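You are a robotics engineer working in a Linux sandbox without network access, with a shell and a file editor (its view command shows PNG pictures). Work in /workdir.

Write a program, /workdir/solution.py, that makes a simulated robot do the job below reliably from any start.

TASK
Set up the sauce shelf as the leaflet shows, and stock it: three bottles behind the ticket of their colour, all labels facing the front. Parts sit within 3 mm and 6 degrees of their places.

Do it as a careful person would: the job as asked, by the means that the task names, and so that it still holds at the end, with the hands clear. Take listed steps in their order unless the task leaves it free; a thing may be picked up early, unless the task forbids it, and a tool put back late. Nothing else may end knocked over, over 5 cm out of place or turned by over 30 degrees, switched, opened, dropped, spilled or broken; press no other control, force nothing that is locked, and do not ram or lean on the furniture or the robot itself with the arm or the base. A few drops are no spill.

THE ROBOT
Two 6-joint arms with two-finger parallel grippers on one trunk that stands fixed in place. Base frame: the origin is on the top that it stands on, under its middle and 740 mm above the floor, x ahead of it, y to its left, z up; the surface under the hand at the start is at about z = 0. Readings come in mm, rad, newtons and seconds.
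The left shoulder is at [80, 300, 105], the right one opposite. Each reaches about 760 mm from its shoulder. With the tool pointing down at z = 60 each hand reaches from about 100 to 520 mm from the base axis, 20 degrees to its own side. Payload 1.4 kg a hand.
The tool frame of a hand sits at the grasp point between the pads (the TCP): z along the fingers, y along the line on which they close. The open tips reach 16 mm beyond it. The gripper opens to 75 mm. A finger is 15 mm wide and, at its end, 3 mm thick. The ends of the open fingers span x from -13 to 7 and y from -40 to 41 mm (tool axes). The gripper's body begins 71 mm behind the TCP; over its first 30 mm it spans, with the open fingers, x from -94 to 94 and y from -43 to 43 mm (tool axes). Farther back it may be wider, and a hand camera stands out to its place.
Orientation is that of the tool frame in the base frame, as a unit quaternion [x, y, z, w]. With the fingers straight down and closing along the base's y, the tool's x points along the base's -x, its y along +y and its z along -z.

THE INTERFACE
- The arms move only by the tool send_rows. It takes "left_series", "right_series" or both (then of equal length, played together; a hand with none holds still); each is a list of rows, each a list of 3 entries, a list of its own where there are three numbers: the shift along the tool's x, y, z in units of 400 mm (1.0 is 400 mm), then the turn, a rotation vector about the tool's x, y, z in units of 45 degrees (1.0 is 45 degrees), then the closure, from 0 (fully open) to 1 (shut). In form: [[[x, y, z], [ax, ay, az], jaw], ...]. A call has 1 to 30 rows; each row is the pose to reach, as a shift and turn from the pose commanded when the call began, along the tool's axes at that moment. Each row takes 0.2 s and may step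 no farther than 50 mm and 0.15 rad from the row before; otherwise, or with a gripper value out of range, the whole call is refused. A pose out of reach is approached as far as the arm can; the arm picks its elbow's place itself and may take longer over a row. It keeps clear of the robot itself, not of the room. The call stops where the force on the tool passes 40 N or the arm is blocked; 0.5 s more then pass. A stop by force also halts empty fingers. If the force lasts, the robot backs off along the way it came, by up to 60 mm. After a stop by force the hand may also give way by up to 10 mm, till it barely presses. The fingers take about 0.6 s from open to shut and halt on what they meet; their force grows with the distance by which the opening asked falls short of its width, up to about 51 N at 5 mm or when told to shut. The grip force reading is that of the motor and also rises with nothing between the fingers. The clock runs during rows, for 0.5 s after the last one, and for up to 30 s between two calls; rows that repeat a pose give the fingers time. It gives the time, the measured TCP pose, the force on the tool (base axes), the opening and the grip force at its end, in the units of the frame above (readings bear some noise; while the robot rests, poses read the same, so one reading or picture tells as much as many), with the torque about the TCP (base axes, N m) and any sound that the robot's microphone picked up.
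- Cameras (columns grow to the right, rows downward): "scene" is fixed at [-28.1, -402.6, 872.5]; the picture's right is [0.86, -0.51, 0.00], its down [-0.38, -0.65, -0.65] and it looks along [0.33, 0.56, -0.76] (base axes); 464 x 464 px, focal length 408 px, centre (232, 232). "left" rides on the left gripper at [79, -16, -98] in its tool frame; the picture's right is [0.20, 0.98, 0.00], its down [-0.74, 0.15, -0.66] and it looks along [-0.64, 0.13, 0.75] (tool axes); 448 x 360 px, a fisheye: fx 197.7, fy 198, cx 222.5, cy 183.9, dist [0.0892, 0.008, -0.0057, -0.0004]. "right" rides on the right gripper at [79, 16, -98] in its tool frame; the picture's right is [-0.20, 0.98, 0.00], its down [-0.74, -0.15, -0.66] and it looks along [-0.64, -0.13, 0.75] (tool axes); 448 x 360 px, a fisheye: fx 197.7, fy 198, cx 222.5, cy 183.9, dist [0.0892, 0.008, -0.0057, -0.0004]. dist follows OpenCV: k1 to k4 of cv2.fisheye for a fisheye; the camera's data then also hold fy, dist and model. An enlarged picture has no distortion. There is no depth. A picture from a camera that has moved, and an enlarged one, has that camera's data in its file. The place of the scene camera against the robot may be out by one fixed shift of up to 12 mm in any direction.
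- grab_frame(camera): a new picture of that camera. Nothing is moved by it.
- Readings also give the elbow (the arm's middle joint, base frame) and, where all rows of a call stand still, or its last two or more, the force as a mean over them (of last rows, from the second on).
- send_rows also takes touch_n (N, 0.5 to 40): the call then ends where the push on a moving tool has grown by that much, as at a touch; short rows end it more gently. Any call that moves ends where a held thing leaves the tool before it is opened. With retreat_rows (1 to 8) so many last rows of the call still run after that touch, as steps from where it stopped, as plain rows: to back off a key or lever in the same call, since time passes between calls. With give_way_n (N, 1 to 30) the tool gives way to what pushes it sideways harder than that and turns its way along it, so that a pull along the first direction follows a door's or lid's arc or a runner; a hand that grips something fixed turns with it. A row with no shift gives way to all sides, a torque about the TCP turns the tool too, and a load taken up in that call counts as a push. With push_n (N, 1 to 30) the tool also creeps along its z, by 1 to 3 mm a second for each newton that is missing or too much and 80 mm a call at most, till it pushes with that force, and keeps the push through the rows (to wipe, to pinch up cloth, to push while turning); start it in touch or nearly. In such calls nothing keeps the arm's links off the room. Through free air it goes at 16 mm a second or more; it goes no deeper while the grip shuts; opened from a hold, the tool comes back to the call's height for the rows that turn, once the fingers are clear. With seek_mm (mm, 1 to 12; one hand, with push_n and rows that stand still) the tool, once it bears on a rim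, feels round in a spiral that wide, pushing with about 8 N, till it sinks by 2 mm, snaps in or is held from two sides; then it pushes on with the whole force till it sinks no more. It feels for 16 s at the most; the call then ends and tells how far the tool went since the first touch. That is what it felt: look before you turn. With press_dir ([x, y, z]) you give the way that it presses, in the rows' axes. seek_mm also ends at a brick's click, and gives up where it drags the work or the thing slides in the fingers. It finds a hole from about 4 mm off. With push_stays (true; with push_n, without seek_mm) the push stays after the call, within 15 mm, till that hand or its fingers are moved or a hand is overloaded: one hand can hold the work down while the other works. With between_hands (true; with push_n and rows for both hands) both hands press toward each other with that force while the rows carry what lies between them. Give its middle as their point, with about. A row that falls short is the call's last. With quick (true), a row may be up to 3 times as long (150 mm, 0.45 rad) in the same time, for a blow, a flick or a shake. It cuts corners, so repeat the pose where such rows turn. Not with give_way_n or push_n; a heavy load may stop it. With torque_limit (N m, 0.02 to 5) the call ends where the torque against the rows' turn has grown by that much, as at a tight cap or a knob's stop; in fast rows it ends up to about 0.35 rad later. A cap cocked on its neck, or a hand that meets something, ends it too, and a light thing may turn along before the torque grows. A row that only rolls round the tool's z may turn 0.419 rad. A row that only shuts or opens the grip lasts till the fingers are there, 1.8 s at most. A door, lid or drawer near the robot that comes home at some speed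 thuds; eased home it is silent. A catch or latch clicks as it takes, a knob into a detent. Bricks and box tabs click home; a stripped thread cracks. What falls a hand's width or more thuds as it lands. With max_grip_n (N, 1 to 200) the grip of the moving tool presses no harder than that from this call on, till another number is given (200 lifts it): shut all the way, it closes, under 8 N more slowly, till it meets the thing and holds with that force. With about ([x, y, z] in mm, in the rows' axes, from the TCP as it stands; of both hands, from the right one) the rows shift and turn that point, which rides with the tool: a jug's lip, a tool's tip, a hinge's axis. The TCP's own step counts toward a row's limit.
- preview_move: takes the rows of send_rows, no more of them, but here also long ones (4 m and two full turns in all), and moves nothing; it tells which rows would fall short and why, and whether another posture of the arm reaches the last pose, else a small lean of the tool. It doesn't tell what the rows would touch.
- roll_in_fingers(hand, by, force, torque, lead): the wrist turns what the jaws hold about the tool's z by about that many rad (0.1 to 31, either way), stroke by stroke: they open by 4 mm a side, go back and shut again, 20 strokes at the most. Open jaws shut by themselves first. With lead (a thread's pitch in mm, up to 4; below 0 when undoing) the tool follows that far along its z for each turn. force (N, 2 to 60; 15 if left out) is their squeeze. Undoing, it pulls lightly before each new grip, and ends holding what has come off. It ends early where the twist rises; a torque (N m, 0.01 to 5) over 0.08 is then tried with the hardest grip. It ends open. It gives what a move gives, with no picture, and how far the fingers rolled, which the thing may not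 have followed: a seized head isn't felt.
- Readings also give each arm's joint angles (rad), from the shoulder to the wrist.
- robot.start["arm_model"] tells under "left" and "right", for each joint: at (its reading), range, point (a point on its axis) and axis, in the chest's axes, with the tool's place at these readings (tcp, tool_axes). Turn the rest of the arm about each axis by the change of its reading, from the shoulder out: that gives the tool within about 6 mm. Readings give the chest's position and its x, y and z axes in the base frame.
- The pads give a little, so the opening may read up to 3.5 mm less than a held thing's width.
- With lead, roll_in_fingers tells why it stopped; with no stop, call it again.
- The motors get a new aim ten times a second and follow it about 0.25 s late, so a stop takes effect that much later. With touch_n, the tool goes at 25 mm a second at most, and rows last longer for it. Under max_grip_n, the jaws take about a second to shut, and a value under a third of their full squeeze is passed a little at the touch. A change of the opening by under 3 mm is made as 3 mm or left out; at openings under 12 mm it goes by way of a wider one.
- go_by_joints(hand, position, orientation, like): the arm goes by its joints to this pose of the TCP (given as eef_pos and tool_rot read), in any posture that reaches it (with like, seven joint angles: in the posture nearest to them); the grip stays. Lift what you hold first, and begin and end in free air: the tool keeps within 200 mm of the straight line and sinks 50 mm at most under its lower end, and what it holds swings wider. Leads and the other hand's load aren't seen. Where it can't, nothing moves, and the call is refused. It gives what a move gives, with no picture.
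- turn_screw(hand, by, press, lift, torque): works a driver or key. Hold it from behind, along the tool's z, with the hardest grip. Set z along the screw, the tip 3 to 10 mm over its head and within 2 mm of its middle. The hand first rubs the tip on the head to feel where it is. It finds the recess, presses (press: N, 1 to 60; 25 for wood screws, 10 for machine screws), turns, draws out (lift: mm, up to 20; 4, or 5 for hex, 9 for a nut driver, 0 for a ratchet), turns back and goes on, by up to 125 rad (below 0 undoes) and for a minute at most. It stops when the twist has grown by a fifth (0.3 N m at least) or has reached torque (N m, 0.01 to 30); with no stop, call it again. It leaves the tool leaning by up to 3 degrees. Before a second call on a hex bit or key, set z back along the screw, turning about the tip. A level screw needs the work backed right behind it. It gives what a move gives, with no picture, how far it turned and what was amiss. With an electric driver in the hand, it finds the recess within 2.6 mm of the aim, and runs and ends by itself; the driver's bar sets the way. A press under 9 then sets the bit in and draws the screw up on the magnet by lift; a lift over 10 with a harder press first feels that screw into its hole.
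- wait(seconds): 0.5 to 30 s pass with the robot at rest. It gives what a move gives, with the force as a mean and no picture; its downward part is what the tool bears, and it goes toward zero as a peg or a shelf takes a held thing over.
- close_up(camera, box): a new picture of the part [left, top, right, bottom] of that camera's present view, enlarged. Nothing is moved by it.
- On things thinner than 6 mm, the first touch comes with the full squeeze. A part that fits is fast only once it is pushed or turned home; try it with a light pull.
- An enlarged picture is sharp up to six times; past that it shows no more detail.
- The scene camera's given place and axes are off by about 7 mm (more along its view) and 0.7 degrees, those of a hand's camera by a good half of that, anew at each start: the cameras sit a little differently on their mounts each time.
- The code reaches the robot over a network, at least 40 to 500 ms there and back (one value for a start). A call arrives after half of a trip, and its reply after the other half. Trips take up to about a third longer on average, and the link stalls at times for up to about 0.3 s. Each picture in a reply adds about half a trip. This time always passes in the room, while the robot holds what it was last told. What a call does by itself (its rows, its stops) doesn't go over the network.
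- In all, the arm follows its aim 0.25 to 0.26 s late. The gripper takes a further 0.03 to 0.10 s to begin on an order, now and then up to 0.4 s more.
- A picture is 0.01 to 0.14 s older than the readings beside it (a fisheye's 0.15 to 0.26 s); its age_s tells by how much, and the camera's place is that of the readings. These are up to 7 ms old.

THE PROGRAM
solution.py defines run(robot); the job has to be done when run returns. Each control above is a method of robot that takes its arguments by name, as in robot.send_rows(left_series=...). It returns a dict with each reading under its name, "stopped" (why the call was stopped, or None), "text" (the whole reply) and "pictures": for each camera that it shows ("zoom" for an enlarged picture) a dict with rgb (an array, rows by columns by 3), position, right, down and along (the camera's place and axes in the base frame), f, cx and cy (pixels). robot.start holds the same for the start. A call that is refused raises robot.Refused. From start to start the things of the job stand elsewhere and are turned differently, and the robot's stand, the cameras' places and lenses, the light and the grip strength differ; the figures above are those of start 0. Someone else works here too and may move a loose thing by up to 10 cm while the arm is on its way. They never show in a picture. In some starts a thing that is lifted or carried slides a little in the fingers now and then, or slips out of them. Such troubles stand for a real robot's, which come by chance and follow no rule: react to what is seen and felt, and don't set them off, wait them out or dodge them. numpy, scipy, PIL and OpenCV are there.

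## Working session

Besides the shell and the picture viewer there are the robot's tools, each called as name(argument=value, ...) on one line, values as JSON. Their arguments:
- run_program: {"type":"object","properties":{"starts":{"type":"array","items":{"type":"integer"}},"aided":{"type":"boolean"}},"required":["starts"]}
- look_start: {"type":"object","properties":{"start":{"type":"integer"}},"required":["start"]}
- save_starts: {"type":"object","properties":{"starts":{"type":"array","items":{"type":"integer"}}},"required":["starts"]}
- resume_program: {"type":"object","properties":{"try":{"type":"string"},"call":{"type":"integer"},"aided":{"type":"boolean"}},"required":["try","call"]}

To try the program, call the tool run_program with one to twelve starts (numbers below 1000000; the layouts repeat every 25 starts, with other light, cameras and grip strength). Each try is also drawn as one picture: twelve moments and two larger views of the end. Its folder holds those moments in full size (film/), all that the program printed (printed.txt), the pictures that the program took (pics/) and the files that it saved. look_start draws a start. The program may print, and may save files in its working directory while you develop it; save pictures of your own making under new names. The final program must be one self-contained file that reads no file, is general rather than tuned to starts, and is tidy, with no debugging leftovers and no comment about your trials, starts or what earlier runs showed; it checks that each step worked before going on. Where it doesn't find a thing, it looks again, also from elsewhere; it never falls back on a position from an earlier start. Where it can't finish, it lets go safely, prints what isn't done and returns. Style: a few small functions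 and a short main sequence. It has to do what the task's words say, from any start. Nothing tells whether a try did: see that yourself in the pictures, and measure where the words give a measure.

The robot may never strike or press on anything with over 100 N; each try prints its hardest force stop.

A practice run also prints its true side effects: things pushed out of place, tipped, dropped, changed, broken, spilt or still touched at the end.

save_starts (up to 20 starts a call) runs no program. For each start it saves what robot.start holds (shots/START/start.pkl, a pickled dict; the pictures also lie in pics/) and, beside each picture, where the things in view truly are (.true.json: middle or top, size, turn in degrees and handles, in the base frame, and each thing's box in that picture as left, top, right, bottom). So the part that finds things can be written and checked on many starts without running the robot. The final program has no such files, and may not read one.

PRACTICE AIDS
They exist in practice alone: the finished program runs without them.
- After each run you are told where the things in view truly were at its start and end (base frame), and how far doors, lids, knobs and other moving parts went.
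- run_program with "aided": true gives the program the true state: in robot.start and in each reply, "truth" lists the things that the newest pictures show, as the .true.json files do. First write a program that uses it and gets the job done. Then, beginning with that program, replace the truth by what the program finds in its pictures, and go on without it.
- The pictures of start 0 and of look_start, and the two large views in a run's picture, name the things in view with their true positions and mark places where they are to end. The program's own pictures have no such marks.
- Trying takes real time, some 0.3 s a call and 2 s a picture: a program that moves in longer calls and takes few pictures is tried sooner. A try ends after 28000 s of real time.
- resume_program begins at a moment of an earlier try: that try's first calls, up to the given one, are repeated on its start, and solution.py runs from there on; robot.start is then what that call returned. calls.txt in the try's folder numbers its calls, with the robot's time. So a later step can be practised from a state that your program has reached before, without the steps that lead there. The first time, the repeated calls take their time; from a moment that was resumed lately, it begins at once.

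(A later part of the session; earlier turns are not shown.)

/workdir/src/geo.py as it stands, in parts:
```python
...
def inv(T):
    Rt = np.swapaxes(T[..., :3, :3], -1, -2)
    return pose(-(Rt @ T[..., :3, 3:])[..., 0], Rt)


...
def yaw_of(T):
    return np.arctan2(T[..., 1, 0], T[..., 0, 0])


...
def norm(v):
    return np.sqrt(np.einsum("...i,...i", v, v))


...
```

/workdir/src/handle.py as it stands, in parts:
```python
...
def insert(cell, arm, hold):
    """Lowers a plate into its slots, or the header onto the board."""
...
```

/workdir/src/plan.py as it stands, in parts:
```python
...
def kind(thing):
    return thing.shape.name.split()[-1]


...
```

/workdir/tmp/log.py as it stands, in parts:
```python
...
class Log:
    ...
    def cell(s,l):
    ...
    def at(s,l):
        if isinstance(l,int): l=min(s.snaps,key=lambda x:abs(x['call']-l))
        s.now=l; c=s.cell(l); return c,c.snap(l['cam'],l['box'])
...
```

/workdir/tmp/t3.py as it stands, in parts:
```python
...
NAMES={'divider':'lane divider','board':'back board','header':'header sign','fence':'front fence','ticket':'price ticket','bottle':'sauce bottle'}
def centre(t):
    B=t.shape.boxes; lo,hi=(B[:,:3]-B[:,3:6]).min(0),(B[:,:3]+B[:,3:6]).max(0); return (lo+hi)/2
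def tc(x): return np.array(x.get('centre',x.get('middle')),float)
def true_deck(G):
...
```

```bash
cd /workdir && python - <<'E'
import sys; sys.path.insert(0,'/workdir/tmp')
from t3 import *
G=Log('020_start1'); D=true_deck(G); last={}
for l in G.snaps:
    if l['call']<270: continue
    row=[]
    for i,x in enumerate(l['truth'] or []):
        p=at(inv(D),tc(x))
        if any(k in x['name'] for k in('board','header','bottle')) and abs(p[:2]).max()<125 and p[2]>90:
            key=(x['name'][:6],tuple(tc(x)),x['yaw'],x['tilt'])
            if key not in last: last[key]=1; row.append((x['name'][:6],p.round(1).tolist(),round(x['yaw']-np.degrees(yaw_of(D))),x['tilt']))
    if row: print(l['call'],[b for b in l['by'] if b not in('zoom','glance')][-1],*row)
E
sed -n '/^\[708.*PLAN/,/CRASH/p' runs/020_start1/say.txt | cut -c1-170
```

```text
274 look_at_feet ('back b', [0.5, 89.1, 100.0], 0, 1)
278 put_down ('back b', [0.5, 89.1, 99.0], 0, 0)
290 bring_over ('header', [-4.4, 72.7, 216.0], 1, 1)
291 bring_over ('header', [-3.5, 72.5, 216.0], 1, 1)
295 look_at_feet ('header', [0.3, 88.1, 215.0], 0, 0)
298 look_at_feet ('header', [-0.7, 88.3, 213.0], 0, 0)
303 look_at_feet ('back b', [-0.5, 89.3, 99.0], 0, 0) ('header', [-0.5, 89.3, 197.0], 0, 0)
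475 bring_over ('back b', [-0.3, 90.3, 99.0], 0, 1) ('header', [-1.2, 91.4, 197.0], 0, 1) ('mild s', [-57.0, 62.6, 148.0], -1, 2)
480 look_at_feet ('mild s', [-62.6, 59.5, 98.0], -1, 2)
488 put_down ('mild s', [-61.4, 60.4, 95.0], -1, 0)
502 bring_over ('hot sa', [67.4, 54.0, 150.0], -1, 0)
506 look_at_feet ('header', [-0.2, 91.3, 197.0], 0, 1) ('hot sa', [61.7, 62.1, 95.0], -1, 1)
508 look_at_feet ('hot sa', [64.3, 59.7, 96.0], -1, 1)
516 put_down ('hot sa', [61.6, 61.2, 95.0], -1, 0)
531 bring_over ('hot sa', [63.5, 60.8, 146.0], -1, 0)
536 look_at_feet ('hot sa', [64.5, 60.6, 95.0], 0, 1)
539 look_at_feet ('hot sa', [64.5, 60.6, 98.0], 0, 1)
542 look_at_feet ('hot sa', [64.5, 60.6, 99.0], 0, 1)
562 bring_over ('medium', [2.4, 59.3, 150.0], 1, 1)
567 look_at_feet ('back b', [-0.2, 91.3, 99.0], 0, 2) ('header', [-0.5, 95.4, 197.0], 0, 6) ('medium', [-0.3, 61.8, 99.0], 1, 1)
575 put_down ('medium', [1.7, 61.5, 95.0], 1, 0)
613 bring_over ('medium', [3.1, 5.4, 153.0], 1, 0)
618 look_at_feet ('medium', [-2.2, 10.4, 96.0], 1, 0)
621 look_at_feet ('medium', [-0.4, 9.1, 95.0], 1, 0)
629 put_down ('medium', [-2.2, 10.4, 95.0], 2, 0)
643 bring_over ('mild s', [-62.7, 6.8, 155.0], 0, 1)
648 look_at_feet ('mild s', [-62.3, 8.7, 99.0], 0, 0)
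656 put_down ('mild s', [-62.0, 10.7, 95.0], 0, 0)
670 bring_over ('medium', [-2.2, 10.4, 95.0], 1, 0) ('medium', [2.2, -40.1, 155.0], -1, 0)
675 look_at_feet ('medium', [1.7, -43.1, 96.0], -1, 0)
677 look_at_feet ('medium', [0.7, -42.9, 97.0], -1, 1)
685 put_down ('medium', [-2.1, -41.4, 95.0], -1, 0)
719 bring_over ('mild s', [-73.8, 12.8, 96.0], -9, 3) ('mild s', [-64.2, 61.9, 95.0], -3, 0) ('mild s', [-81.6, -31.5, 213.0], 2, 11) ('medium', [4.0, -41.5, 95.0], 6, 0)
724 look_at_feet ('mild s', [-63.8, 12.0, 95.0], -6, 0) ('mild s', [-63.2, 61.7, 95.0], -1, 0) ('mild s', [-68.2, -42.0, 96.0], 2, 2)
741 put_down ('mild s', [-70.2, -41.7, 95.0], 2, 0)
[708 1132s c148] PLAN green bottle [('right', (0.92), ([  0.,   0., 113.]), 50, 2), ('right', (0.92), ([  0.,   0., 113.]), 50, 4)]
[710 1140s c148]    locate green bottle ok 60 0.99 [ 0.9 -0.6 -2. ] [-0.1  0.3  0.3]
[719 1156s c149]    locate deck ok 290 0.61 [-0.5  0.6  0.1] [-0.   0.2 -0.3]
[720 1156s c149]    locate green bottle ok 26 0.65 [-3.2  3.4  6.5] [ 0.5  0.5 -0. ]
[724 1164s c149]    locate deck NO 0 0.0 [ 0.  0. -0.] [ 0. -0. -0.]
[724 1164s c149]    locate green bottle NO 10 0.6 [0. 0. 0.] [-0.  0. -0.]
[724 1164s c149] line up [[-8.5, 4.0, 19.7], [-8.5, 3.9, 17.5]]
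[727 1166s c149]    locate deck NO 0 0.0 [-0.  0.  0.] [0. 0. 0.]
[727 1166s c149]    locate green bottle NO 10 0.6 [ 0. -0.  0.] [ 0. -0. -0.]
[727 1166s c149] line up [[-8.6, 4.1, 18.7], [-8.7, 4.0, 16.6]]
[730 1169s c149]    locate deck NO 0 0.0 [ 0.  0. -0.] [-0.  0. -0.]
[730 1169s c149]    locate green bottle NO 10 0.7 [0. 0. 0.] [-0. -0. -0.]
[730 1169s c149] line up [[-8.9, 3.5, 18.6], [-9.0, 3.5, 16.5]]
[733 1171s c149]    locate deck NO 0 0.0 [ 0.  0. -0.] [0. 0. 0.]
[733 1171s c149]    locate green bottle NO 10 0.7 [ 0. -0.  0.] [-0. -0. -0.]
[733 1171s c149] line up [[-8.8, 3.7, 18.6], [-8.8, 3.7, 16.5]]
[734 1173s c149] stand [[-8.2, 4.7, 18.6], [-8.2, 4.7, 16.5]] [0.1 2.9 2.7 3.2 1.1 0.2]
[735 1174s c149] stand [[-9.6, 3.4, 18.5], [-9.7, 3.4, 16.3]] [0.  2.9 3.2 2.9 1.2 0.2]
[736 1175s c149] stand [[-9.3, 4.3, 18.1], [-9.3, 4.4, 16.0]] [0.  2.9 3.2 2.9 1.2 0. ]
[737 1176s c149] stand [[-10.7, 4.7, 18.8], [-10.8, 4.8, 16.3]] [ 0.   3.   2.9  3.5  1.2 -0.1]
[741 1180s c149]    locate deck NO 0 0.0 [ 0.  0. -0.] [ 0.  0. -0.]
[742 1180s c149]    locate green bottle ok 59 0.71 [ 1.8 -3.4  2.3] [-0.3  0.2 -2.3]
[742 1180s c149] SITS green bottle [-8.6  3.2  0.3 -0.1 -0.   4.3]
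[742 1180s c149] MARK
[742 1180s c151] PLAN black bottle [('right', (0.87), ([  0.,   0., 113.]), 35, 2), ('right', (0.97), ([  0.,   0., 113.]), 35, 2), ('right', (0.88), ([  0.,   0., 113.])
[744 1187s c151]    locate black bottle ok 61 0.99 [-0.8 -1.7 -0.8] [ 0.  -0.1  0.2]
[752 1199s c152] CRASH Traceback (most recent call last):
```

```bash
cd /workdir && python tmp/log.py 020_start1 710,719,720,724,741,744,567,575 4 420; python - <<'E'
import sys; sys.path.insert(0,'/workdir/tmp')
from t3 import *
G=Log('020_start1')
for n in list(range(709,726))+list(range(743,753)):
    l=G.calls[n]; r=l['reply']
    if 'right_eef_pos' in r: print(n,l['name'],len(l['args'].get('right_series',[])),r['right_eef_pos'],r['right_finger_gap'],r['right_grasp_force'],r['right_wrist_force'])
for l in G.snaps:
    if l['call']>=708: print(l['call'],[(x['name'][:4],x['centre'],x['yaw'],x['tilt']) for x in l['truth'] if 'bottle' in x['name']])
E
```

```text
709 send_rows 18 [430.0, -101.5, 151.7] 52.9 0.1 [-4.8, 1.0, -2.0]
711 send_rows 2 [432.8, -102.8, 149.0] 52.9 0.1 [-5.0, 0.1, -1.5]
712 send_rows 7 [433.8, -65.3, 123.7] 52.9 0.0 [-0.3, -0.7, 1.7]
713 send_rows 2 [433.1, -64.6, 115.2] 52.9 0.0 [-6.4, -2.0, -1.5]
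714 send_rows 1 [432.8, -64.0, 114.2] 52.9 0.0 [-3.9, -1.3, -1.7]
715 send_rows 1 [433.4, -63.7, 115.2] 52.9 0.0 [-5.1, -2.0, -0.2]
716 send_rows 1 [433.7, -64.0, 115.5] 37.0 53.9 [-2.7, -0.1, 0.1]
717 send_rows 13 [432.5, -65.5, 246.7] 37.0 53.7 [-4.5, -1.1, -6.2]
718 send_rows 16 [230.1, 252.0, 280.7] 36.8 52.7 [-1.3, -1.9, 7.7]
721 send_rows 16 [226.4, 250.4, 166.1] 36.8 52.6 [-0.5, 2.7, 1.5]
722 send_rows 3 [224.9, 249.0, 166.5] 36.8 53.1 [1.5, 6.6, 6.1]
723 send_rows 2 [225.1, 248.7, 165.2] 36.8 52.8 [0.6, -0.1, 3.6]
725 send_rows 2 [225.1, 248.8, 164.7] 36.8 53.1 [-0.2, 0.5, 5.0]
743 send_rows 17 [528.7, -70.0, 154.0] 52.8 0.0 [-2.8, -1.2, -1.3]
745 send_rows 3 [538.0, -72.6, 151.3] 52.8 0.0 [-8.9, -2.0, -3.2]
746 send_rows 6 [546.7, -54.4, 126.3] 52.8 0.1 [0.2, 0.2, 1.4]
747 send_rows 2 [547.6, -53.4, 113.9] 52.8 0.1 [-6.7, -3.2, -2.0]
748 send_rows 1 [549.2, -51.8, 114.7] 52.8 0.0 [-7.4, -3.6, -4.0]
749 send_rows 1 [547.8, -52.4, 110.9] 52.8 0.1 [3.7, 0.8, 1.3]
750 send_rows 1 [547.5, -52.1, 110.9] 40.2 53.6 [5.5, 1.3, 2.2]
751 send_rows 1 [546.4, -52.3, 108.6] 52.2 0.1 [1.4, 0.3, 0.6]
752 send_rows 7 [535.7, -68.5, 136.0] 52.2 0.1 [1.8, 1.9, -1.4]
708 [('mild', [286.0, 251.0, 95.0], -80.0, 0), ('mild', [335.0, 259.0, 95.0], -81.0, 0), ('mild', [439.0, -62.0, 59.0], -46.0, 0), ('medi', [347.0, 197.0, 95.0], -79.0, 0), ('medi', [296.0, 192.0, 95.0], -79.0, 0), ('medi', [245.0, 183.0, 95.0], -81.0, 0)]
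710 [('mild', [286.0, 251.0, 95.0], -80.0, 0), ('mild', [335.0, 259.0, 95.0], -81.0, 0), ('mild', [439.0, -62.0, 59.0], -46.0, 0), ('medi', [347.0, 197.0, 95.0], -79.0, 0), ('medi', [296.0, 192.0, 95.0], -79.0, 0), ('medi', [245.0, 183.0, 95.0], -81.0, 0)]
719 [('mild', [286.0, 263.0, 96.0], -89.0, 3), ('mild', [336.0, 262.0, 95.0], -83.0, 0), ('mild', [241.0, 263.0, 213.0], -78.0, 11), ('medi', [347.0, 197.0, 95.0], -79.0, 0), ('medi', [296.0, 192.0, 95.0], -79.0, 0), ('medi', [246.0, 177.0, 95.0], -74.0, 0)]
720 [('mild', [286.0, 263.0, 96.0], -89.0, 3), ('mild', [336.0, 262.0, 95.0], -83.0, 0), ('mild', [241.0, 263.0, 213.0], -78.0, 11), ('medi', [347.0, 197.0, 95.0], -79.0, 0), ('medi', [296.0, 192.0, 95.0], -79.0, 0), ('medi', [246.0, 177.0, 95.0], -74.0, 0)]
724 [('mild', [287.0, 253.0, 95.0], -86.0, 0), ('mild', [336.0, 261.0, 95.0], -81.0, 0), ('mild', [233.0, 248.0, 96.0], -78.0, 2), ('medi', [347.0, 197.0, 95.0], -79.0, 0), ('medi', [296.0, 192.0, 95.0], -79.0, 0), ('medi', [246.0, 177.0, 95.0], -74.0, 0)]
727 [('mild', [287.0, 253.0, 95.0], -86.0, 0), ('mild', [336.0, 261.0, 95.0], -81.0, 0), ('mild', [233.0, 248.0, 96.0], -78.0, 2), ('medi', [347.0, 197.0, 95.0], -79.0, 0), ('medi', [296.0, 192.0, 95.0], -79.0, 0), ('medi', [246.0, 177.0, 95.0], -74.0, 0)]
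730 [('mild', [287.0, 253.0, 95.0], -86.0, 0), ('mild', [336.0, 261.0, 95.0], -81.0, 0), ('mild', [233.0, 248.0, 96.0], -78.0, 2), ('medi', [347.0, 197.0, 95.0], -79.0, 0), ('medi', [296.0, 192.0, 95.0], -79.0, 0), ('medi', [246.0, 177.0, 95.0], -74.0, 0)]
733 [('mild', [287.0, 253.0, 95.0], -86.0, 0), ('mild', [336.0, 261.0, 95.0], -81.0, 0), ('mild', [233.0, 248.0, 96.0], -78.0, 2), ('medi', [347.0, 197.0, 95.0], -79.0, 0), ('medi', [296.0, 192.0, 95.0], -79.0, 0), ('medi', [246.0, 177.0, 95.0], -74.0, 0)]
741 [('mild', [287.0, 253.0, 95.0], -86.0, 0), ('mild', [336.0, 261.0, 95.0], -81.0, 0), ('mild', [233.0, 250.0, 95.0], -78.0, 0), ('medi', [347.0, 197.0, 95.0], -79.0, 0), ('medi', [296.0, 192.0, 95.0], -79.0, 0), ('medi', [246.0, 177.0, 95.0], -74.0, 0)]
742 [('mild', [287.0, 253.0, 95.0], -86.0, 0), ('mild', [336.0, 261.0, 95.0], -81.0, 0), ('mild', [233.0, 250.0, 95.0], -78.0, 0), ('medi', [347.0, 197.0, 95.0], -79.0, 0), ('medi', [296.0, 192.0, 95.0], -79.0, 0), ('medi', [246.0, 177.0, 95.0], -74.0, 0)]
744 [('mild', [287.0, 253.0, 95.0], -86.0, 0), ('mild', [336.0, 261.0, 95.0], -81.0, 0), ('mild', [233.0, 250.0, 95.0], -78.0, 0), ('medi', [347.0, 197.0, 95.0], -79.0, 0), ('medi', [296.0, 192.0, 95.0], -79.0, 0), ('medi', [246.0, 177.0, 95.0], -74.0, 0)]
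```

View /workdir/tmp/a.png

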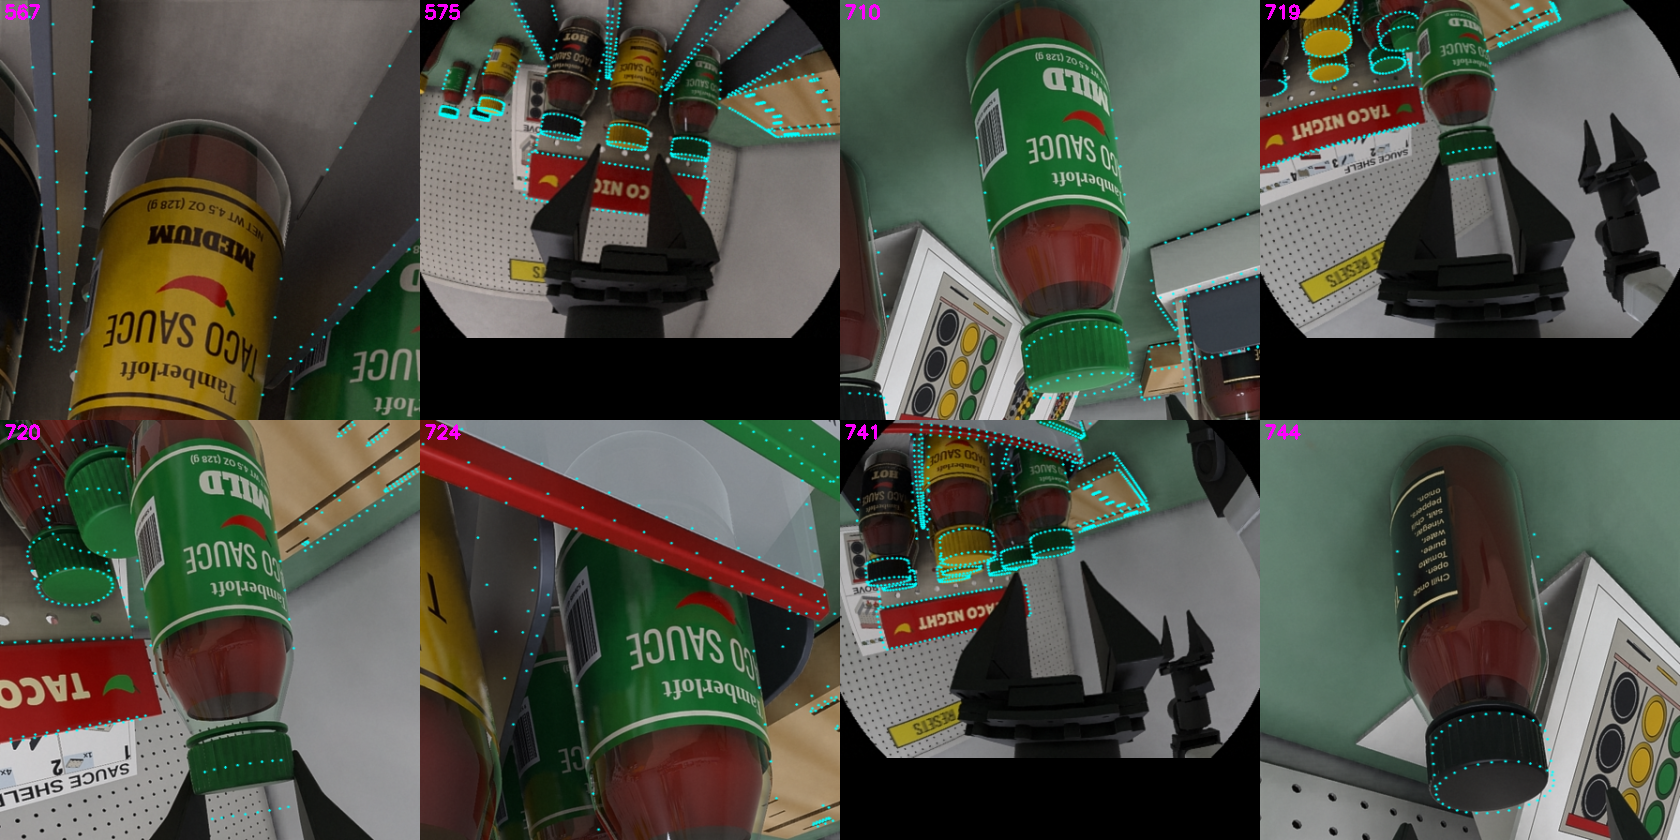

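```bash
cd /workdir && cat > tmp/t5.py <<'E'
"""slides: believed (before looking) minus true pose of the load at each look"""
import sys; sys.path.insert(0,'/workdir/tmp')
from t3 import *
for run in sys.argv[1:]:
    G=Log(run); D=true_deck(G); n=0; prev=None
    for l in G.snaps:
        held=[(a,d['held']) for a,d in l['state']['arms'].items() if d['held'] is not None]
        if not held: prev=None; continue
        c=G.cell(l); t=c.things[held[-1][1]]
        if prev is None: n+=1
        prev=1
        bel=inv(c.deck.T)@t.T; p=at(bel,centre(t)); X=[x for x in l['truth'] or [] if NAMES[kind(t)] in x['name']]
        if not X: continue
        x=min(X,key=lambda x:norm(at(inv(D),tc(x))-p)); e=(at(inv(D),tc(x))-p); tilt=np.degrees(np.arccos(min(1,bel[2,2])))
        if 'black' in t.shape.name and norm(e)>30: continue
        if norm(e)>6.5 and 'bring_over' in l['by'] or abs(tilt-x['tilt'])>2.5:
            print(run,l['call'],t.shape.name,l['by'][-2:],'true-believed',e.round(1),'in tool',(e@(inv(c.deck.T)@t.parent.T)[:3,:3]).round(1),'tilt',round(tilt,1),x['tilt'])
    print(run,n,'carries')
E
python tmp/t5.py 020_start{0,1,3,4,9,18} 019_start{0,3,4}; cat src/room.py
```

```text
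020_start0 6 carries
020_start1 322 fence ['put_down', 'bring_over'] true-believed [-0.9  0.3  2.5] in tool [ 0.   0.3 -2.6] tilt 0.3 7
020_start1 323 fence ['glance', 'zoom'] true-believed [-0.5 -0.6  2.1] in tool [-0.3 -0.5 -2.1] tilt 0.4 7
020_start1 404 green ticket ['put_down', 'bring_over'] true-believed [0.1 0.7 1.4] in tool [-0.6  0.7 -1.3] tilt 0.9 5
020_start1 405 green ticket ['glance', 'zoom'] true-believed [ 0.2 -0.5  0.4] in tool [-0.3 -0.5 -0.3] tilt 1.3 5
020_start1 670 yellow bottle ['put_down', 'bring_over'] true-believed [-2.9  2.5  5.6] in tool [-6.5 -0.1 -1.9] tilt 0.8 0
020_start1 671 yellow bottle ['glance', 'zoom'] true-believed [-3.1  2.2  6.3] in tool [-6.9  0.3 -2.5] tilt 0.9 0
020_start1 719 green bottle ['put_down', 'bring_over'] true-believed [-3.3  2.2 -9. ] in tool [6.  0.4 7.7] tilt 11.4 11
020_start1 720 green bottle ['glance', 'zoom'] true-believed [-3.3  3.3 -8.5] in tool [ 5.1 -0.2  8.2] tilt 11.3 11
020_start1 20 carries
020_start3 6 carries
020_start4 12 carries
020_start9 331 board ['glance', 'zoom'] true-believed [-3.  -2.3  6.1] in tool [-6.2  2.3 -2.8] tilt 0.2 1
020_start9 13 carries
020_start18 268 board ['put_down', 'bring_over'] true-believed [-3.5  0.3  7.6] in tool [-4.8  1.  -6.7] tilt 5.7 6
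020_start18 269 board ['glance', 'zoom'] true-believed [-3.4 -1.5  6.4] in tool [-4.  -0.8 -6.1] tilt 6.3 6
020_start18 10 carries
019_start0 6 carries
019_start3 350 header ['glance', 'zoom'] true-believed [ 1.1 -1.3 -2.5] in tool [ 2.7 -1.2  0.2] tilt 0.7 6
019_start3 6 carries
019_start4 6 carries
from label import *

# For each sphere of an arm: the room that it needs, and how much any further room counts.
SIZES = np.diff([0, *GROUPS, GROUPS[-1] + LINKS[-1][2]])
NEED, WORTH = np.repeat([[2, 2, 8, 10, 8, 14, 14, 12, 12], [1, 1, 1, 1, 1, 6, 2, 1, 1]], SIZES, 1)
FAR, APART = 25.0, 34.0
SWING = np.array([400.0, 400.0, 350.0, 220.0, 180.0, 120.0])
RAISED = ((-0.3, 1.47, 1.42), (0.0, 1.15, 1.45), (0.25, 0.95, 1.45), (-0.2, 1.15, 1.45), (-0.6, 1.9, 1.45), (-0.65, 2.25, 1.4))
Load = namedtuple("Load", "shape in_hand")


def from_boxes(local, half, radius):
    """How far points, given from the middles of boxes, lie from them."""
    out = abs(local) - half
    side = norm(np.maximum(out[..., :2] + radius[..., None], 0)) - radius
    return np.hypot(np.maximum(side, 0), np.maximum(out[..., 2], 0))


def distances(points, T, boxes):
    """How far points lie from the nearest of the boxes at pose T."""
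    return from_boxes(carry(inv(T), points)[..., None, :] - boxes[:, :3], boxes[:, 3:6], boxes[:, 6]).min(-1)


def from_segment(points, a, b):
    along = (b - a)[..., None, :]
    points = points - a[..., None, :]
    share = np.clip((points * along).sum(-1) / (along * along).sum(-1), 0, 1)
    return norm(points - share[..., None] * along)


def outline(shape):
    points = shape.edges[:, :3]
    return points[np.unique(np.round(points / 16), axis=0, return_index=True)[1]]


def arm_boxes(arm, q):
    """An arm as an obstacle to the other one."""
    centres, radii = arm.balls(q, arm.opening)
    keep = np.r_[0:GROUPS[1]:5, GROUPS[1]:len(radii)]
    radii = radii[keep] + np.where(keep < GROUPS[1], 14, APART)
    return np.eye(4), np.c_[centres[keep], radii, radii, 0.85 * radii, radii]


class Room:
    """Tells how much room an arm has to spare in the cell as it is now."""

    def __init__(self, cell, arm, gap, load=None, skip=(), other_at=None):
        self.arm, self.gap, self.load = arm, gap, load
        self.points = carry(load.in_hand, outline(load.shape)) if load else np.zeros((0, 3))
        other = cell.other(arm)
        solids = [(t.T, t.shape.boxes) for t in cell.things if t not in skip and t is not arm.held]
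        solids += [*cell.bounds.values(), arm_boxes(other, other.q if other_at is None else other_at)]
        self.axes = np.vstack([np.tile(T[:3, :3], (len(boxes), 1, 1)) for T, boxes in solids])
        self.middle = np.vstack([carry(T, boxes[:, :3]) for T, boxes in solids])
        self.size = np.vstack([boxes[:, 3:] for _, boxes in solids])
        self.reach = (abs(self.axes) @ self.size[:, :3, None])[..., 0] + FAR

    def __call__(self, Q):
        return np.concatenate([np.zeros(0)] + [self.spare(Q[i:i + 40]) for i in range(0, len(Q), 40)])

    def spare(self, Q):
        centres, radii = self.arm.balls(Q, self.gap)
        centres = np.concatenate([centres, carry(self.arm.fk(Q), self.points)], 1)
        radii, worth = np.pad(radii + NEED, (0, len(self.points))), np.r_[WORTH, np.ones(len(self.points))]
        room = np.minimum(centres[..., 2] - radii, FAR)
        low, high = centres.min(0) - radii[:, None], centres.max(0) + radii[:, None]
        ball, solid = (abs((low + high)[:, None] / 2 - self.middle) < (high - low)[:, None] / 2 + self.reach).all(2).nonzero()
        if len(ball):
            local = (centres[:, ball].swapaxes(0, 1) - self.middle[solid, None]) @ self.axes[solid]
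            far = from_boxes(local, self.size[solid, None, :3], self.size[solid, 3:]) - radii[ball, None]
            balls_near, first = np.unique(ball, return_index=True)
            room[:, balls_near] = np.minimum(room[:, balls_near], np.minimum.reduceat(far, first).T)
        own, hand = chain(self.arm.side, Q)[1], np.r_[:GROUPS[4], len(NEED):len(radii)]
        for a, b, radius in ((own[:, 0] * [1, 1, 0], own[:, 0], 50), (own[:, 0], own[:, 1], 45)):
            room[:, hand] = np.minimum(room[:, hand], from_segment(centres[:, hand], a, b) - radii[hand] - radius)
        return (room * worth).min(1)


def way_length(a, b):
    return norm((a - b) * SWING)


def route(room, start, end, rng, efforts=(250, 500, 1000)):
    """Joint positions that lead from start to end with room to spare, or None."""
    arm, ends = room.arm, np.array([start, end])
    at_ends = np.minimum(room(ends) - 1.5, 4.0)

    def free(Q):
        fits = room(Q) >= np.minimum((at_ends + 0.15 * way_length(Q[:, None], ends)).min(1), 18.0)
        if room.load:
            upright = (arm.fk(np.vstack([ends, Q])) @ room.load.in_hand)[:, 2, 2]
            fits &= upright[2:] > min(0.75, upright[:2].min() - 0.1)
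        return fits

    def joined(a, b):
        Q = np.linspace(a, b, int(way_length(a, b) / 10) + 2)
        return free(Q[1::5]).all() and free(Q).all()

    if joined(start, end):
        return [end]
    first = arm.fk(start)
    line = [first @ twist(untwist(inv(first) @ arm.fk(end)) * share) for share in np.linspace(0, 1, 7)]
    line = arm.ik(np.array([raised(T, height) for T in line for height in (0, 40, 90)]))[0]
    over = [np.r_[q[0], posture + arm.error[1:4], q[4:]] for q in np.linspace(start, end, 4) for posture in RAISED]
    for count in efforts:
        along = np.clip(rng.uniform(-0.5, 1.5, (count, 1)), 0, 1)
        noise = rng.normal([0, -0.7, -0.1, 0.2, 0, 0], 0.8, (count, 6)) * rng.uniform(0.04, 0.5, (count, 1))
        nodes = np.clip(start + along * (end - start) + noise, LOW + 0.06 + arm.error, HIGH - 0.06 + arm.error)
        nodes = np.vstack([line, over, nodes])
        nodes = nodes[(arm.ik(arm.fk(nodes))[1] > 0.03) & (abs(arm.ik(arm.fk(nodes))[0] - nodes) < 0.01).all(1)]
        nodes = np.vstack([ends, nodes[free(nodes)][:20 + count // 4]])
        cost, known = way_length(nodes[:, None], nodes) + 40, set()
        for _ in range(count):
            before = dijkstra(csr_matrix(cost), indices=0, return_predecessors=True)[1]
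            if before[1] < 0:
                break
            path = [1]
            while path[0]:
                path.insert(0, before[path[0]])
            for i, j in zip(path, path[1:]):
                if (i, j) not in known and not joined(nodes[i], nodes[j]):
                    cost[i, j] = cost[j, i] = 0
                    for k in (i, j):
                        cost[k] *= 1.02 ** (k > 1)
                    break
                known.add((i, j))
            else:
                return list(nodes[path[1:]])
    return None
```

```bash
cd /workdir && cat src/survey.py src/label.py; grep -A3 -E "^\[(322|404) " runs/020_start1/say.txt | cut -c1-140
```

```text
from motion import *

ALL_YAWS = rad(np.arange(0, 360, 5))


def fixed(*boxes):
    return np.eye(4), np.array(boxes)


def corners_of(thing):
    return carry(thing.T, outline(thing.shape))


def middle_of(thing):
    return at(thing.T, thing.shape.boxes[0, :3])


def nearest_arm(cell, point):
    return min(cell.arms.values(), key=lambda arm: norm(point - BASE[arm.side]))


def taken_by(cell, margin, but=None):
    """A test of which points of the bench lie near the robot, the leaflet or a known thing."""
    solids = [(t.T, t.shape.boxes) for t in cell.things if t.parent is None and t is not but] + [cell.bounds["leaflet"]]

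    def taken(points):
        near = [distances(points + [0, 0, 10], *solid) < margin for solid in solids]
        return np.any(near + [norm(points - base) < 80 for base in BASE.values()] + [points[:, 0] < 70], 0)
    return taken


def sweep(cell):
    """Raises both arms and pans them over the bench; returns the pictures."""
    for arm in cell.arms.values():
        rise(cell, arm)
    pictures = []
    for arm in (cell.arms["right"], cell.arms["left"]):
        follow(cell, cell.other(arm), [PARKED[cell.other(arm).side]])
        for share in (-0.9, -0.2, 0.4, 1.0):
            follow(cell, arm, [PARKED[arm.side] * [share, 1, 1, 1, 1, 1]])
            pictures.append(cell.snap(arm.side))
            if arm.side == "left" and share in (-0.9, 1.0):
                pictures.append(cell.snap("scene"))
    return pictures


def redraw(cell, pictures):
    """Brings the places that pictures were taken from up to date with the belief."""
    for picture in pictures:
        arm = picture.camera.parent
        hand = arm.fk(picture.read + cell.belief.x[arm.offset]) if arm else np.eye(4)
        picture.T = hand @ picture.camera.on_parent


def best_turn(cell, picture, thing, T, turns, sigma):
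    """Tries the thing at T in several turns, and takes the one whose edges fit the picture."""
    shares = []
    for yaw in turns:
        thing.put(None, T @ flat(0, 0, yaw), sigma)
        match = cell.match(picture, thing, whole=True)
        shares.append(match.share * (match.count > 40))
    thing.put(None, T @ flat(0, 0, turns[np.argmax(shares)]), sigma)
    return cell.locate(picture, thing, whole=True)


def find_block(cell, pictures, thing, turns, sigma, middle=(300, 150), span=560):
    """Finds the deck, the rack or the ticket holder by its colours, and makes sure by a close look."""
    for _, T in likely_places(pictures, cell.spots_of(thing), middle, span, ALL_YAWS, 6, 3, 90, taken_by(cell, 12, thing)):
        thing.put(None, T, sigma)
        arm = nearest_arm(cell, T[:3, 3])
        for distance in (260, 320):
            if look_from(cell, arm, middle_of(thing), distance):
                pictures.append(cell.snap(arm.side))
                if best_turn(cell, pictures[-1], thing, T, turns, sigma):
                    return
    raise Setback(f"the {thing.shape.name} was not found")


def calibrate(cell, arm, pictures, things):
    """Learns the arm's joint errors and camera mount from views of the deck with the wrist bent each way."""
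    for wrist in ((0.0, 0.0), (0.5, 1.2), (-0.5, 1.2), (-0.5, -1.2), (0.5, -1.2), (0.0, 0.0)):
        if look_from(cell, arm, middle_of(cell.deck), 280, lambda Q, rays: -rays[:, 2] - abs(Q[:, 4:] - wrist).sum(1)):
            pictures.append(cell.snap(arm.side))
            for thing in things:
                cell.locate(pictures[-1], thing, whole=True, count=100)


def find_leaflet(cell, pictures):
    """Finds the leaflet, which tells where the room ends."""
    middle = cell.deck.T[:2, 3] + [200, 0]
    (_, T), = likely_places(pictures, LEAFLET.spots, middle, 200, rad(np.arange(-120, -59, 3)), 6)
    stand = LEAFLET.boxes + [0, -8, 0, 5, 0, 0, 0]
    beside = LEAFLET.boxes + [850, 0, 0, 280, 0, 0, 0]
    cell.bounds["leaflet"] = T, stand
    cell.bounds["next leaflet"] = flat(max(T[0, 3], 530), T[1, 3], -np.pi / 2), beside
    cell.bounds["back wall"] = fixed(box((T[0, 3] + 160, -900, 0), (1400, 1400, 900)))


def find_side_wall(cell, pictures):
    """Finds where the bench ends beyond the rack."""
    least = at(cell.rack.T, (0, IN_RACK["board"], 0))[1] + 160
    points = np.array([[(x, least + y, 0) for y in range(-40, 200, 5)] for x in range(0, 500, 20)])
    views = [sample(p.colours()[BENCH] * p.clear, p.see(points)) > 0.5 for p in pictures if p.name == "left"]
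    beyond = 5 * np.percentile(np.cumprod(views, 2).sum(2).max(0), 80) - 50
    cell.bounds["side wall"] = fixed(box((-600, least + max(beyond, 0), 0), (1400, 1400, 900)))


def away(cell, shape):
    """A thing that is yet to be found."""
    return cell.add(shape, None, flat(0, 0, 0, -900), np.zeros(6))


def find_fixtures(cell, pictures):
    cell.bounds["mast"] = fixed(box((-65, -50, 0), (50, 50, 700), 50))
    cell.bounds["unseen"] = fixed(box((170, -900, 0), (900, 900, 130)), box((60, -200, 0), (200, 220, 130)))
    cell.bounds["leaflet"] = fixed(box((500, -900, 0), (900, 900, 260)))
    cell.deck, cell.rack, cell.holder = (away(cell, shape) for shape in (DECK, RACK, HOLDER))
    for y in IN_RACK["divider"]:
        cell.add(DIVIDER, cell.rack, flat(0, y, 0, RACK_TOP), SEATED)
    for shape, z in ((FENCE, RACK_TOP), (HEADER, 5.0), (BOARD, RACK_TOP)):
        cell.add(shape, cell.rack, flat(0, IN_RACK[shape.name], 0, z), SEATED)
    for x in IN_HOLDER:
        cell.add(ANY_TICKET, cell.holder, flat(x, 0, 0, HOLDER_TOP), SEATED)
    (_, T), = likely_places(pictures, cell.spots_of(cell.rack), (300, 200), 560, ALL_YAWS, 8)
    cell.rack.put(None, T, on_bench(15, 4))
    cell.bounds["side wall"] = fixed(box((-600, at(T, (0, IN_RACK["board"], 0))[1] + 165, 0), (1400, 1400, 900)))
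    cell.bounds["rack"] = T, np.array([box((-110, 95, 0), (110, 125, 185))])
    find_block(cell, pictures, cell.deck, rad([0, 90, 180, 270]), spread((15, 15, 0), (0, 0, 4)))
    find_leaflet(cell, pictures)
    calibrate(cell, cell.arms["left"], pictures, [cell.deck])
    redraw(cell, pictures)
    find_block(cell, pictures, cell.rack, [0.0, np.pi], on_bench(10, 3))
    del cell.bounds["rack"]
    calibrate(cell, cell.arms["right"], pictures, [cell.deck, cell.rack])
    cell.locate(cell.snap("scene"), cell.deck)
    redraw(cell, pictures)
    find_leaflet(cell, pictures)
    find_side_wall(cell, pictures)
    find_block(cell, pictures, cell.holder, [0.0], on_bench(6, 3))


def inspect(cell, picture, thing, whole=False, share=0.6):
    """Locates a thing in an enlarged part of the picture, which is returned if the thing is there."""
    zoom = cell.zoom(picture.name, np.vstack([corners_of(t) for t in (cell.family(thing) if whole else [thing])]))
    if not cell.locate(zoom, thing, whole, share):
        return None
    if thing.shape.name in PAPER_AND_INK:
        read_label(cell, zoom, thing)
    picture.T = zoom.T
    return zoom


def colour_at(picture, thing, points):
    """Whether a thing is green, yellow or black at these points."""
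    r, g, b = np.median(sample(picture.balanced(), picture.see(carry(thing.T, points))), 0) + 0.03
    return "yellow" if b < 0.6 * min(r, g) else "green" if r < 0.72 * g else "black"


def read_tickets(cell, pictures):
    """Finds out each ticket's colour, and turns its frame so that the print is on its front."""
    arm, across = nearest_arm(cell, middle_of(cell.holder)), cell.holder.T[:3, 1]
    band, face = TICKETS["green"].spots[:, :3], np.array(spots(0, 1, (-18, -10, -4, 6, 18), [0], (6, 14, 20)))[:, :3]
    for side in np.array([1, 1, -1, 1]) * np.sign(across[0]):
        if not look_from(cell, arm, middle_of(cell.holder), 240, lambda Q, rays: 2 * side * rays @ across):
            continue
        pictures.append(cell.snap(arm.side))
        zoom, tickets = inspect(cell, pictures[-1], cell.holder, whole=True), cell.named("ticket")
        names = [colour_at(zoom, ticket, band) for ticket in tickets] if zoom else []
        if set(names) == set(TICKETS):
            for ticket, name in zip(tickets, names):
                colours = sample(zoom.balanced(), zoom.see(carry(ticket.T, face)))
                printed = np.ptp(np.percentile(np.log(colours[:, 2] / colours[:, 1].clip(0.02) + 0.1), (15, 85))) > 0.5
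                turned = printed == (at(inv(ticket.T), zoom.T[:3, 3])[1] > 0)
                ticket.shape = TICKETS[name]
                ticket.put(cell.holder, ticket.local @ flat(0, 0, np.pi * turned), SEATED)
            return
    raise Setback("the tickets could not be told apart")


def in_sight(cell, point, eyes, thing):
    """From which of the eyes the other things leave a point of a thing in view."""
    others = [t for t in cell.things if t is not thing and norm(t.T[:2, 3] - point[:2]) < 260]
    return ~np.any([behind(eyes, point, t.T, t.shape.boxes, 5.0) for t in others] + [eyes[:, 2] < 0], 0)


def confirm_bottle(cell, picture, bottle):
    """Keeps a bottle that may be there if a close look shows its cap, else forgets it."""
    zoom = inspect(cell, picture, bottle, share=0.68)
    twice = any(norm(other.T[:2, 3] - bottle.T[:2, 3]) < 48 for other in cell.named("bottle") if other is not bottle)
    if zoom and not twice:
        bottle.shape = BOTTLES[colour_at(zoom, bottle, BOTTLES["green"].spots[:9, :3])]
    else:
        cell.remove(bottle)


def well_seen(cell, picture, bottle):
    around = {t: inv(bottle.T) @ t.T for t in cell.things}
    C = inv(picture.T) @ bottle.T
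    return norm(at(C, (0, 0, 110))) < 300 and len(edges_in_view(picture, [bottle], C, around)) > 56


def overlook(cell, pictures, aims):
    for aim in aims:
        arm = nearest_arm(cell, np.r_[aim, 0] - [0, 60, 0])
        if look_from(cell, arm, (*aim, 100), 230):
            pictures.append(cell.snap(arm.side))


def find_bottles(cell, pictures, middle, span):
    """Looks for the bottles that are missing, by their caps."""
    for attempt in range(4):
        redraw(cell, pictures)
        taken, maybe = taken_by(cell, 20), []
        for shape in BOTTLES.values():
            missing = 3 - len(cell.named(shape.name))
            if missing > 0:
                places = likely_places(pictures, shape.spots, middle, span, [0.0], 3, missing + attempt // 2, 45, taken)
                maybe += [cell.add(shape, None, T, on_bench(6, 1)) for _, T in places]
        while maybe:
            first, side = max(maybe, key=lambda b: b.T[1, 3]), turn(2, (0, 1, -1, 0.5)[attempt])[:, 0]
            point = at(first.T, (0, 0, 90))
            arm = nearest_arm(cell, point - [0, 80, 0])
            look_from(cell, arm, point, 220, lambda Q, rays: rays @ side - 3 * abs(rays[:, 2] + 0.75))
            pictures.append(cell.snap(arm.side))
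            for bottle in [b for b in maybe if b is first or well_seen(cell, pictures[-1], b)]:
                maybe.remove(bottle)
                confirm_bottle(cell, pictures[-1], bottle)


def map_clutter(cell, pictures):
    """Marks what else stands on the bench, in place of the cover over all that was unseen."""
    xs, ys = np.arange(90, 700, 15.0), np.arange(-600, 780, 15.0)
    points, views, bare = np.array(list(itertools.product(xs, ys, [0.0]))), 0.0, 0.0
    for picture in pictures:
        eye, uv = picture.T[:3, 3], picture.see(points)
        seen = picture.shows(uv) * ramp(eye[2] / norm(eye - points), 0.35, 0.9)
        for thing in cell.things:
            seen[seen > 0] *= ~behind(points[seen > 0], eye, thing.T, thing.shape.boxes, 8.0)
        r, g, b = np.moveaxis(np.log(sample(picture.balanced(), uv) + 0.02), -1, 0)
        views, bare = views + seen, bare + seen * (abs(r - g + 0.28) < 0.2) * (abs(b - g + 0.195) < 0.155)
    clutter = np.where(views > 0.5, (bare < 0.45 * views) & ~taken_by(cell, 22)(points), ~taken_by(cell, 90)(points))
    clutter = cv2.morphologyEx(np.uint8(clutter.reshape(len(xs), -1)), cv2.MORPH_OPEN, np.ones((3, 3)))
    runs = [(x, np.flatnonzero(np.diff(np.r_[0, row, 0])).reshape(-1, 2)) for x, row in zip(xs, clutter)]
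    cell.bounds["unseen"] = fixed(box((800, 0, 0), (810, 10, 10)),
                                  *(box((x - 10, ys[a] - 10, 0), (x + 10, ys[b - 1] + 10, 110)) for x, ends in runs for a, b in ends))


def survey(cell):
    """Finds all that the job needs, and learns how the arms truly stand."""
    pictures = sweep(cell)
    find_fixtures(cell, pictures)
    read_tickets(cell, pictures)
    y = cell.deck.T[1, 3]
    overlook(cell, pictures, [(300, y - 180), (330, y - 330), (480, y - 280)])
    find_bottles(cell, pictures, (380, y - 150), 420)
    redraw(cell, pictures)
    map_clutter(cell, pictures)
from body import *

LABEL_ANGLES, LABEL_HEIGHTS = np.arange(-180.0, 180), np.arange(12, 76, 0.5)
PAPER_AND_INK = {"green bottle": ((0.1, 0.45, 0.18), (0.7, 0.75, 0.65)),
                 "yellow bottle": ((0.75, 0.6, 0.07), (0.15, 0.12, 0.05)),
                 "black bottle": ((0.12, 0.15, 0.14), (0.75, 0.7, 0.5))}


def label_print(name):
    """The side of a bottle, unrolled: patches of (from, to) degrees, (from, to) height and colour."""
    paper, ink = np.array(PAPER_AND_INK[name])
    letters = [(a - 4, a + 4, 47.5, 55, 0.55) for a in (-43, -34, -24, -13, 2.2, 12.3, 22.5, 33.5, 44)]
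    inked = [(-103, 103, 18.2, 69.6, 0), (-103, 103, 66.5, 67.5, 1), (-103, 103, 20.5, 21.5, 1), (-98, -74, 27, 62, 0.08),
             (-33, 33, 59, 62.5, 0.55), (-29, 29, 27.5, 33.5, 0.8), (-33, 33, 23, 25, 0.4), *letters]
    patches = [(*place, paper + share * (ink - paper)) for *place, share in inked]
    patches += [(-16, 6, 38.5, 43, (0.7, 0.13, 0.08)), (6, 18, 40, 43, (0.7, 0.13, 0.08)),
                (64.5, 99.5, 28.4, 48.8, 0.75), (66.5, 97, 33, 47.3, 0.4)]
    image = np.zeros((len(LABEL_HEIGHTS), len(LABEL_ANGLES), 3)) + (0.28, 0.15, 0.13)
    for a, b, low, high, colour in patches:
        image[np.ix_((LABEL_HEIGHTS >= low) & (LABEL_HEIGHTS < high), (LABEL_ANGLES >= a) & (LABEL_ANGLES < b))] = colour
    return image


def relief(image, weight):
    """Colours without the shading round the bottle."""
    image = np.log(cv2.GaussianBlur(image, (0, 0), 1.2) + 0.12)
    return image - (image * weight[..., None]).sum(0) / (weight.sum(0)[:, None] + 1e-6)


def unrolled(cell, picture, bottle):
    """The bottle's side as the picture shows it: its points, colours and how well each is seen."""
    normals = np.c_[np.sin(rad(LABEL_ANGLES)), -np.cos(rad(LABEL_ANGLES)), 0 * LABEL_ANGLES]
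    points = 25 * normals + LABEL_HEIGHTS[:, None, None] * UP
    C = inv(picture.T) @ bottle.T
    eye, uv = inv(C)[:3, 3], picture.project(carry(C, points))
    weight = ramp(((eye - points) * normals).sum(2) / norm(eye - points), 0.15, 0.5) * picture.shows(uv)
    for other in cell.things:
        if other is not bottle and norm(other.T[:3, 3] - bottle.T[:3, 3]) < 300:
            seen = weight > 0
            weight[seen] *= ~behind(points[seen], eye, inv(bottle.T) @ other.T, other.shape.boxes, 2.0)
    return points, sample(picture.balanced(), uv), weight


def round_about(a, b):
    """Sums of products of two unrolled sides, for each turn of the second."""
    return np.fft.irfft(np.fft.rfft(a, axis=1) * np.conj(np.fft.rfft(b, axis=1)), axis=1)


def match_label(cell, picture, bottle):
    """The label's best fit: its score, its lead over other turns, its turn, its rise and where it is seen."""
    points, colours, weight = unrolled(cell, picture, bottle)
    if weight.sum() < 1500:
        return 0.0, 0.0, 0.0, 0.0, None
    seen, printed = relief(colours, weight), relief(label_print(bottle.shape.name), np.ones(weight.shape))
    rises, scores = np.arange(-10, 11), []
    for rise in rises:
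        wanted = np.roll(printed, rise, 0)
        power = round_about(weight, (wanted ** 2).sum(2)).sum(0)
        scores.append(round_about(seen * weight[..., None], wanted).sum((0, 2)) / np.sqrt(power + 0.002 * weight.sum()))
    scores = np.array(scores) / np.sqrt((seen ** 2 * weight[..., None]).sum() + 1e-6)
    rise, shift = np.unravel_index(scores.argmax(), scores.shape)
    around = np.roll(scores.max(0), -shift)
    on_label = weight * np.roll(abs(LABEL_ANGLES) < 106, shift)
    middle = (points * on_label[..., None]).sum((0, 1)) / (on_label.sum() + 1e-6)
    return around[0], around[0] - around[20:-20].max(), wrap(rad(shift)), rises[rise] / 2, middle


def read_label(cell, picture, bottle):
    """Learns from a picture which way a bottle's label faces; tells whether it could be read."""
    score, lead, turned, rise, middle = match_label(cell, picture, bottle)
    if score < 0.58 or lead < 0.03:
        return False
    if abs(turned) > rad(5) or not bottle.labelled:
        cell.belief.fade(bottle.part, 1.0, [0, 0, 0, 0, 0, 3.0])
    C = inv(picture.T) @ bottle.T @ flat(0, 0, turned, rise)
    J = pixel_motion(picture, C, carry(flat(0, 0, -turned), [middle]))[1][0]
    J /= 0.6 * norm(J[:, :3]).mean()
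    cell.belief.update(picture.camera, bottle, C, J.T @ J, np.zeros(6))
    picture.T, bottle.labelled = picture.camera.T, True
    return True
[322 492s c44]    locate deck ok 463 0.78 [ 0.7 -1.4 -0.8] [-0.3 -0.  -0.1]
[323 492s c44]    locate fence ok 64 0.8 [0.8 0.2 0.3] [ 0.2 -6.2 -0. ]
[327 497s c44]    locate deck ok 88 0.94 [-0.7  0.5  0.2] [-0.  -0.1  0.3]
[327 497s c44]    locate fence ok 56 0.97 [0.  0.1 0.1] [ 0. -0.  0.]
--
[404 594s c47]    locate deck ok 672 0.73 [-0.3 -1.8 -1.7] [-0.4  0.   0.2]
[405 594s c47]    locate green ticket ok 27 0.95 [ 2.6 -0.1 -0.6] [-0.2 -3.3 -0.1]
[408 599s c47]    locate deck ok 38 0.86 [ 0.  -0.9 -0.9] [-0.3  0.1 -0.1]
[408 599s c47]    locate green ticket ok 29 1.0 [ 0.5  0.1 -0.4] [ 0.  -0.6 -0.1]
```

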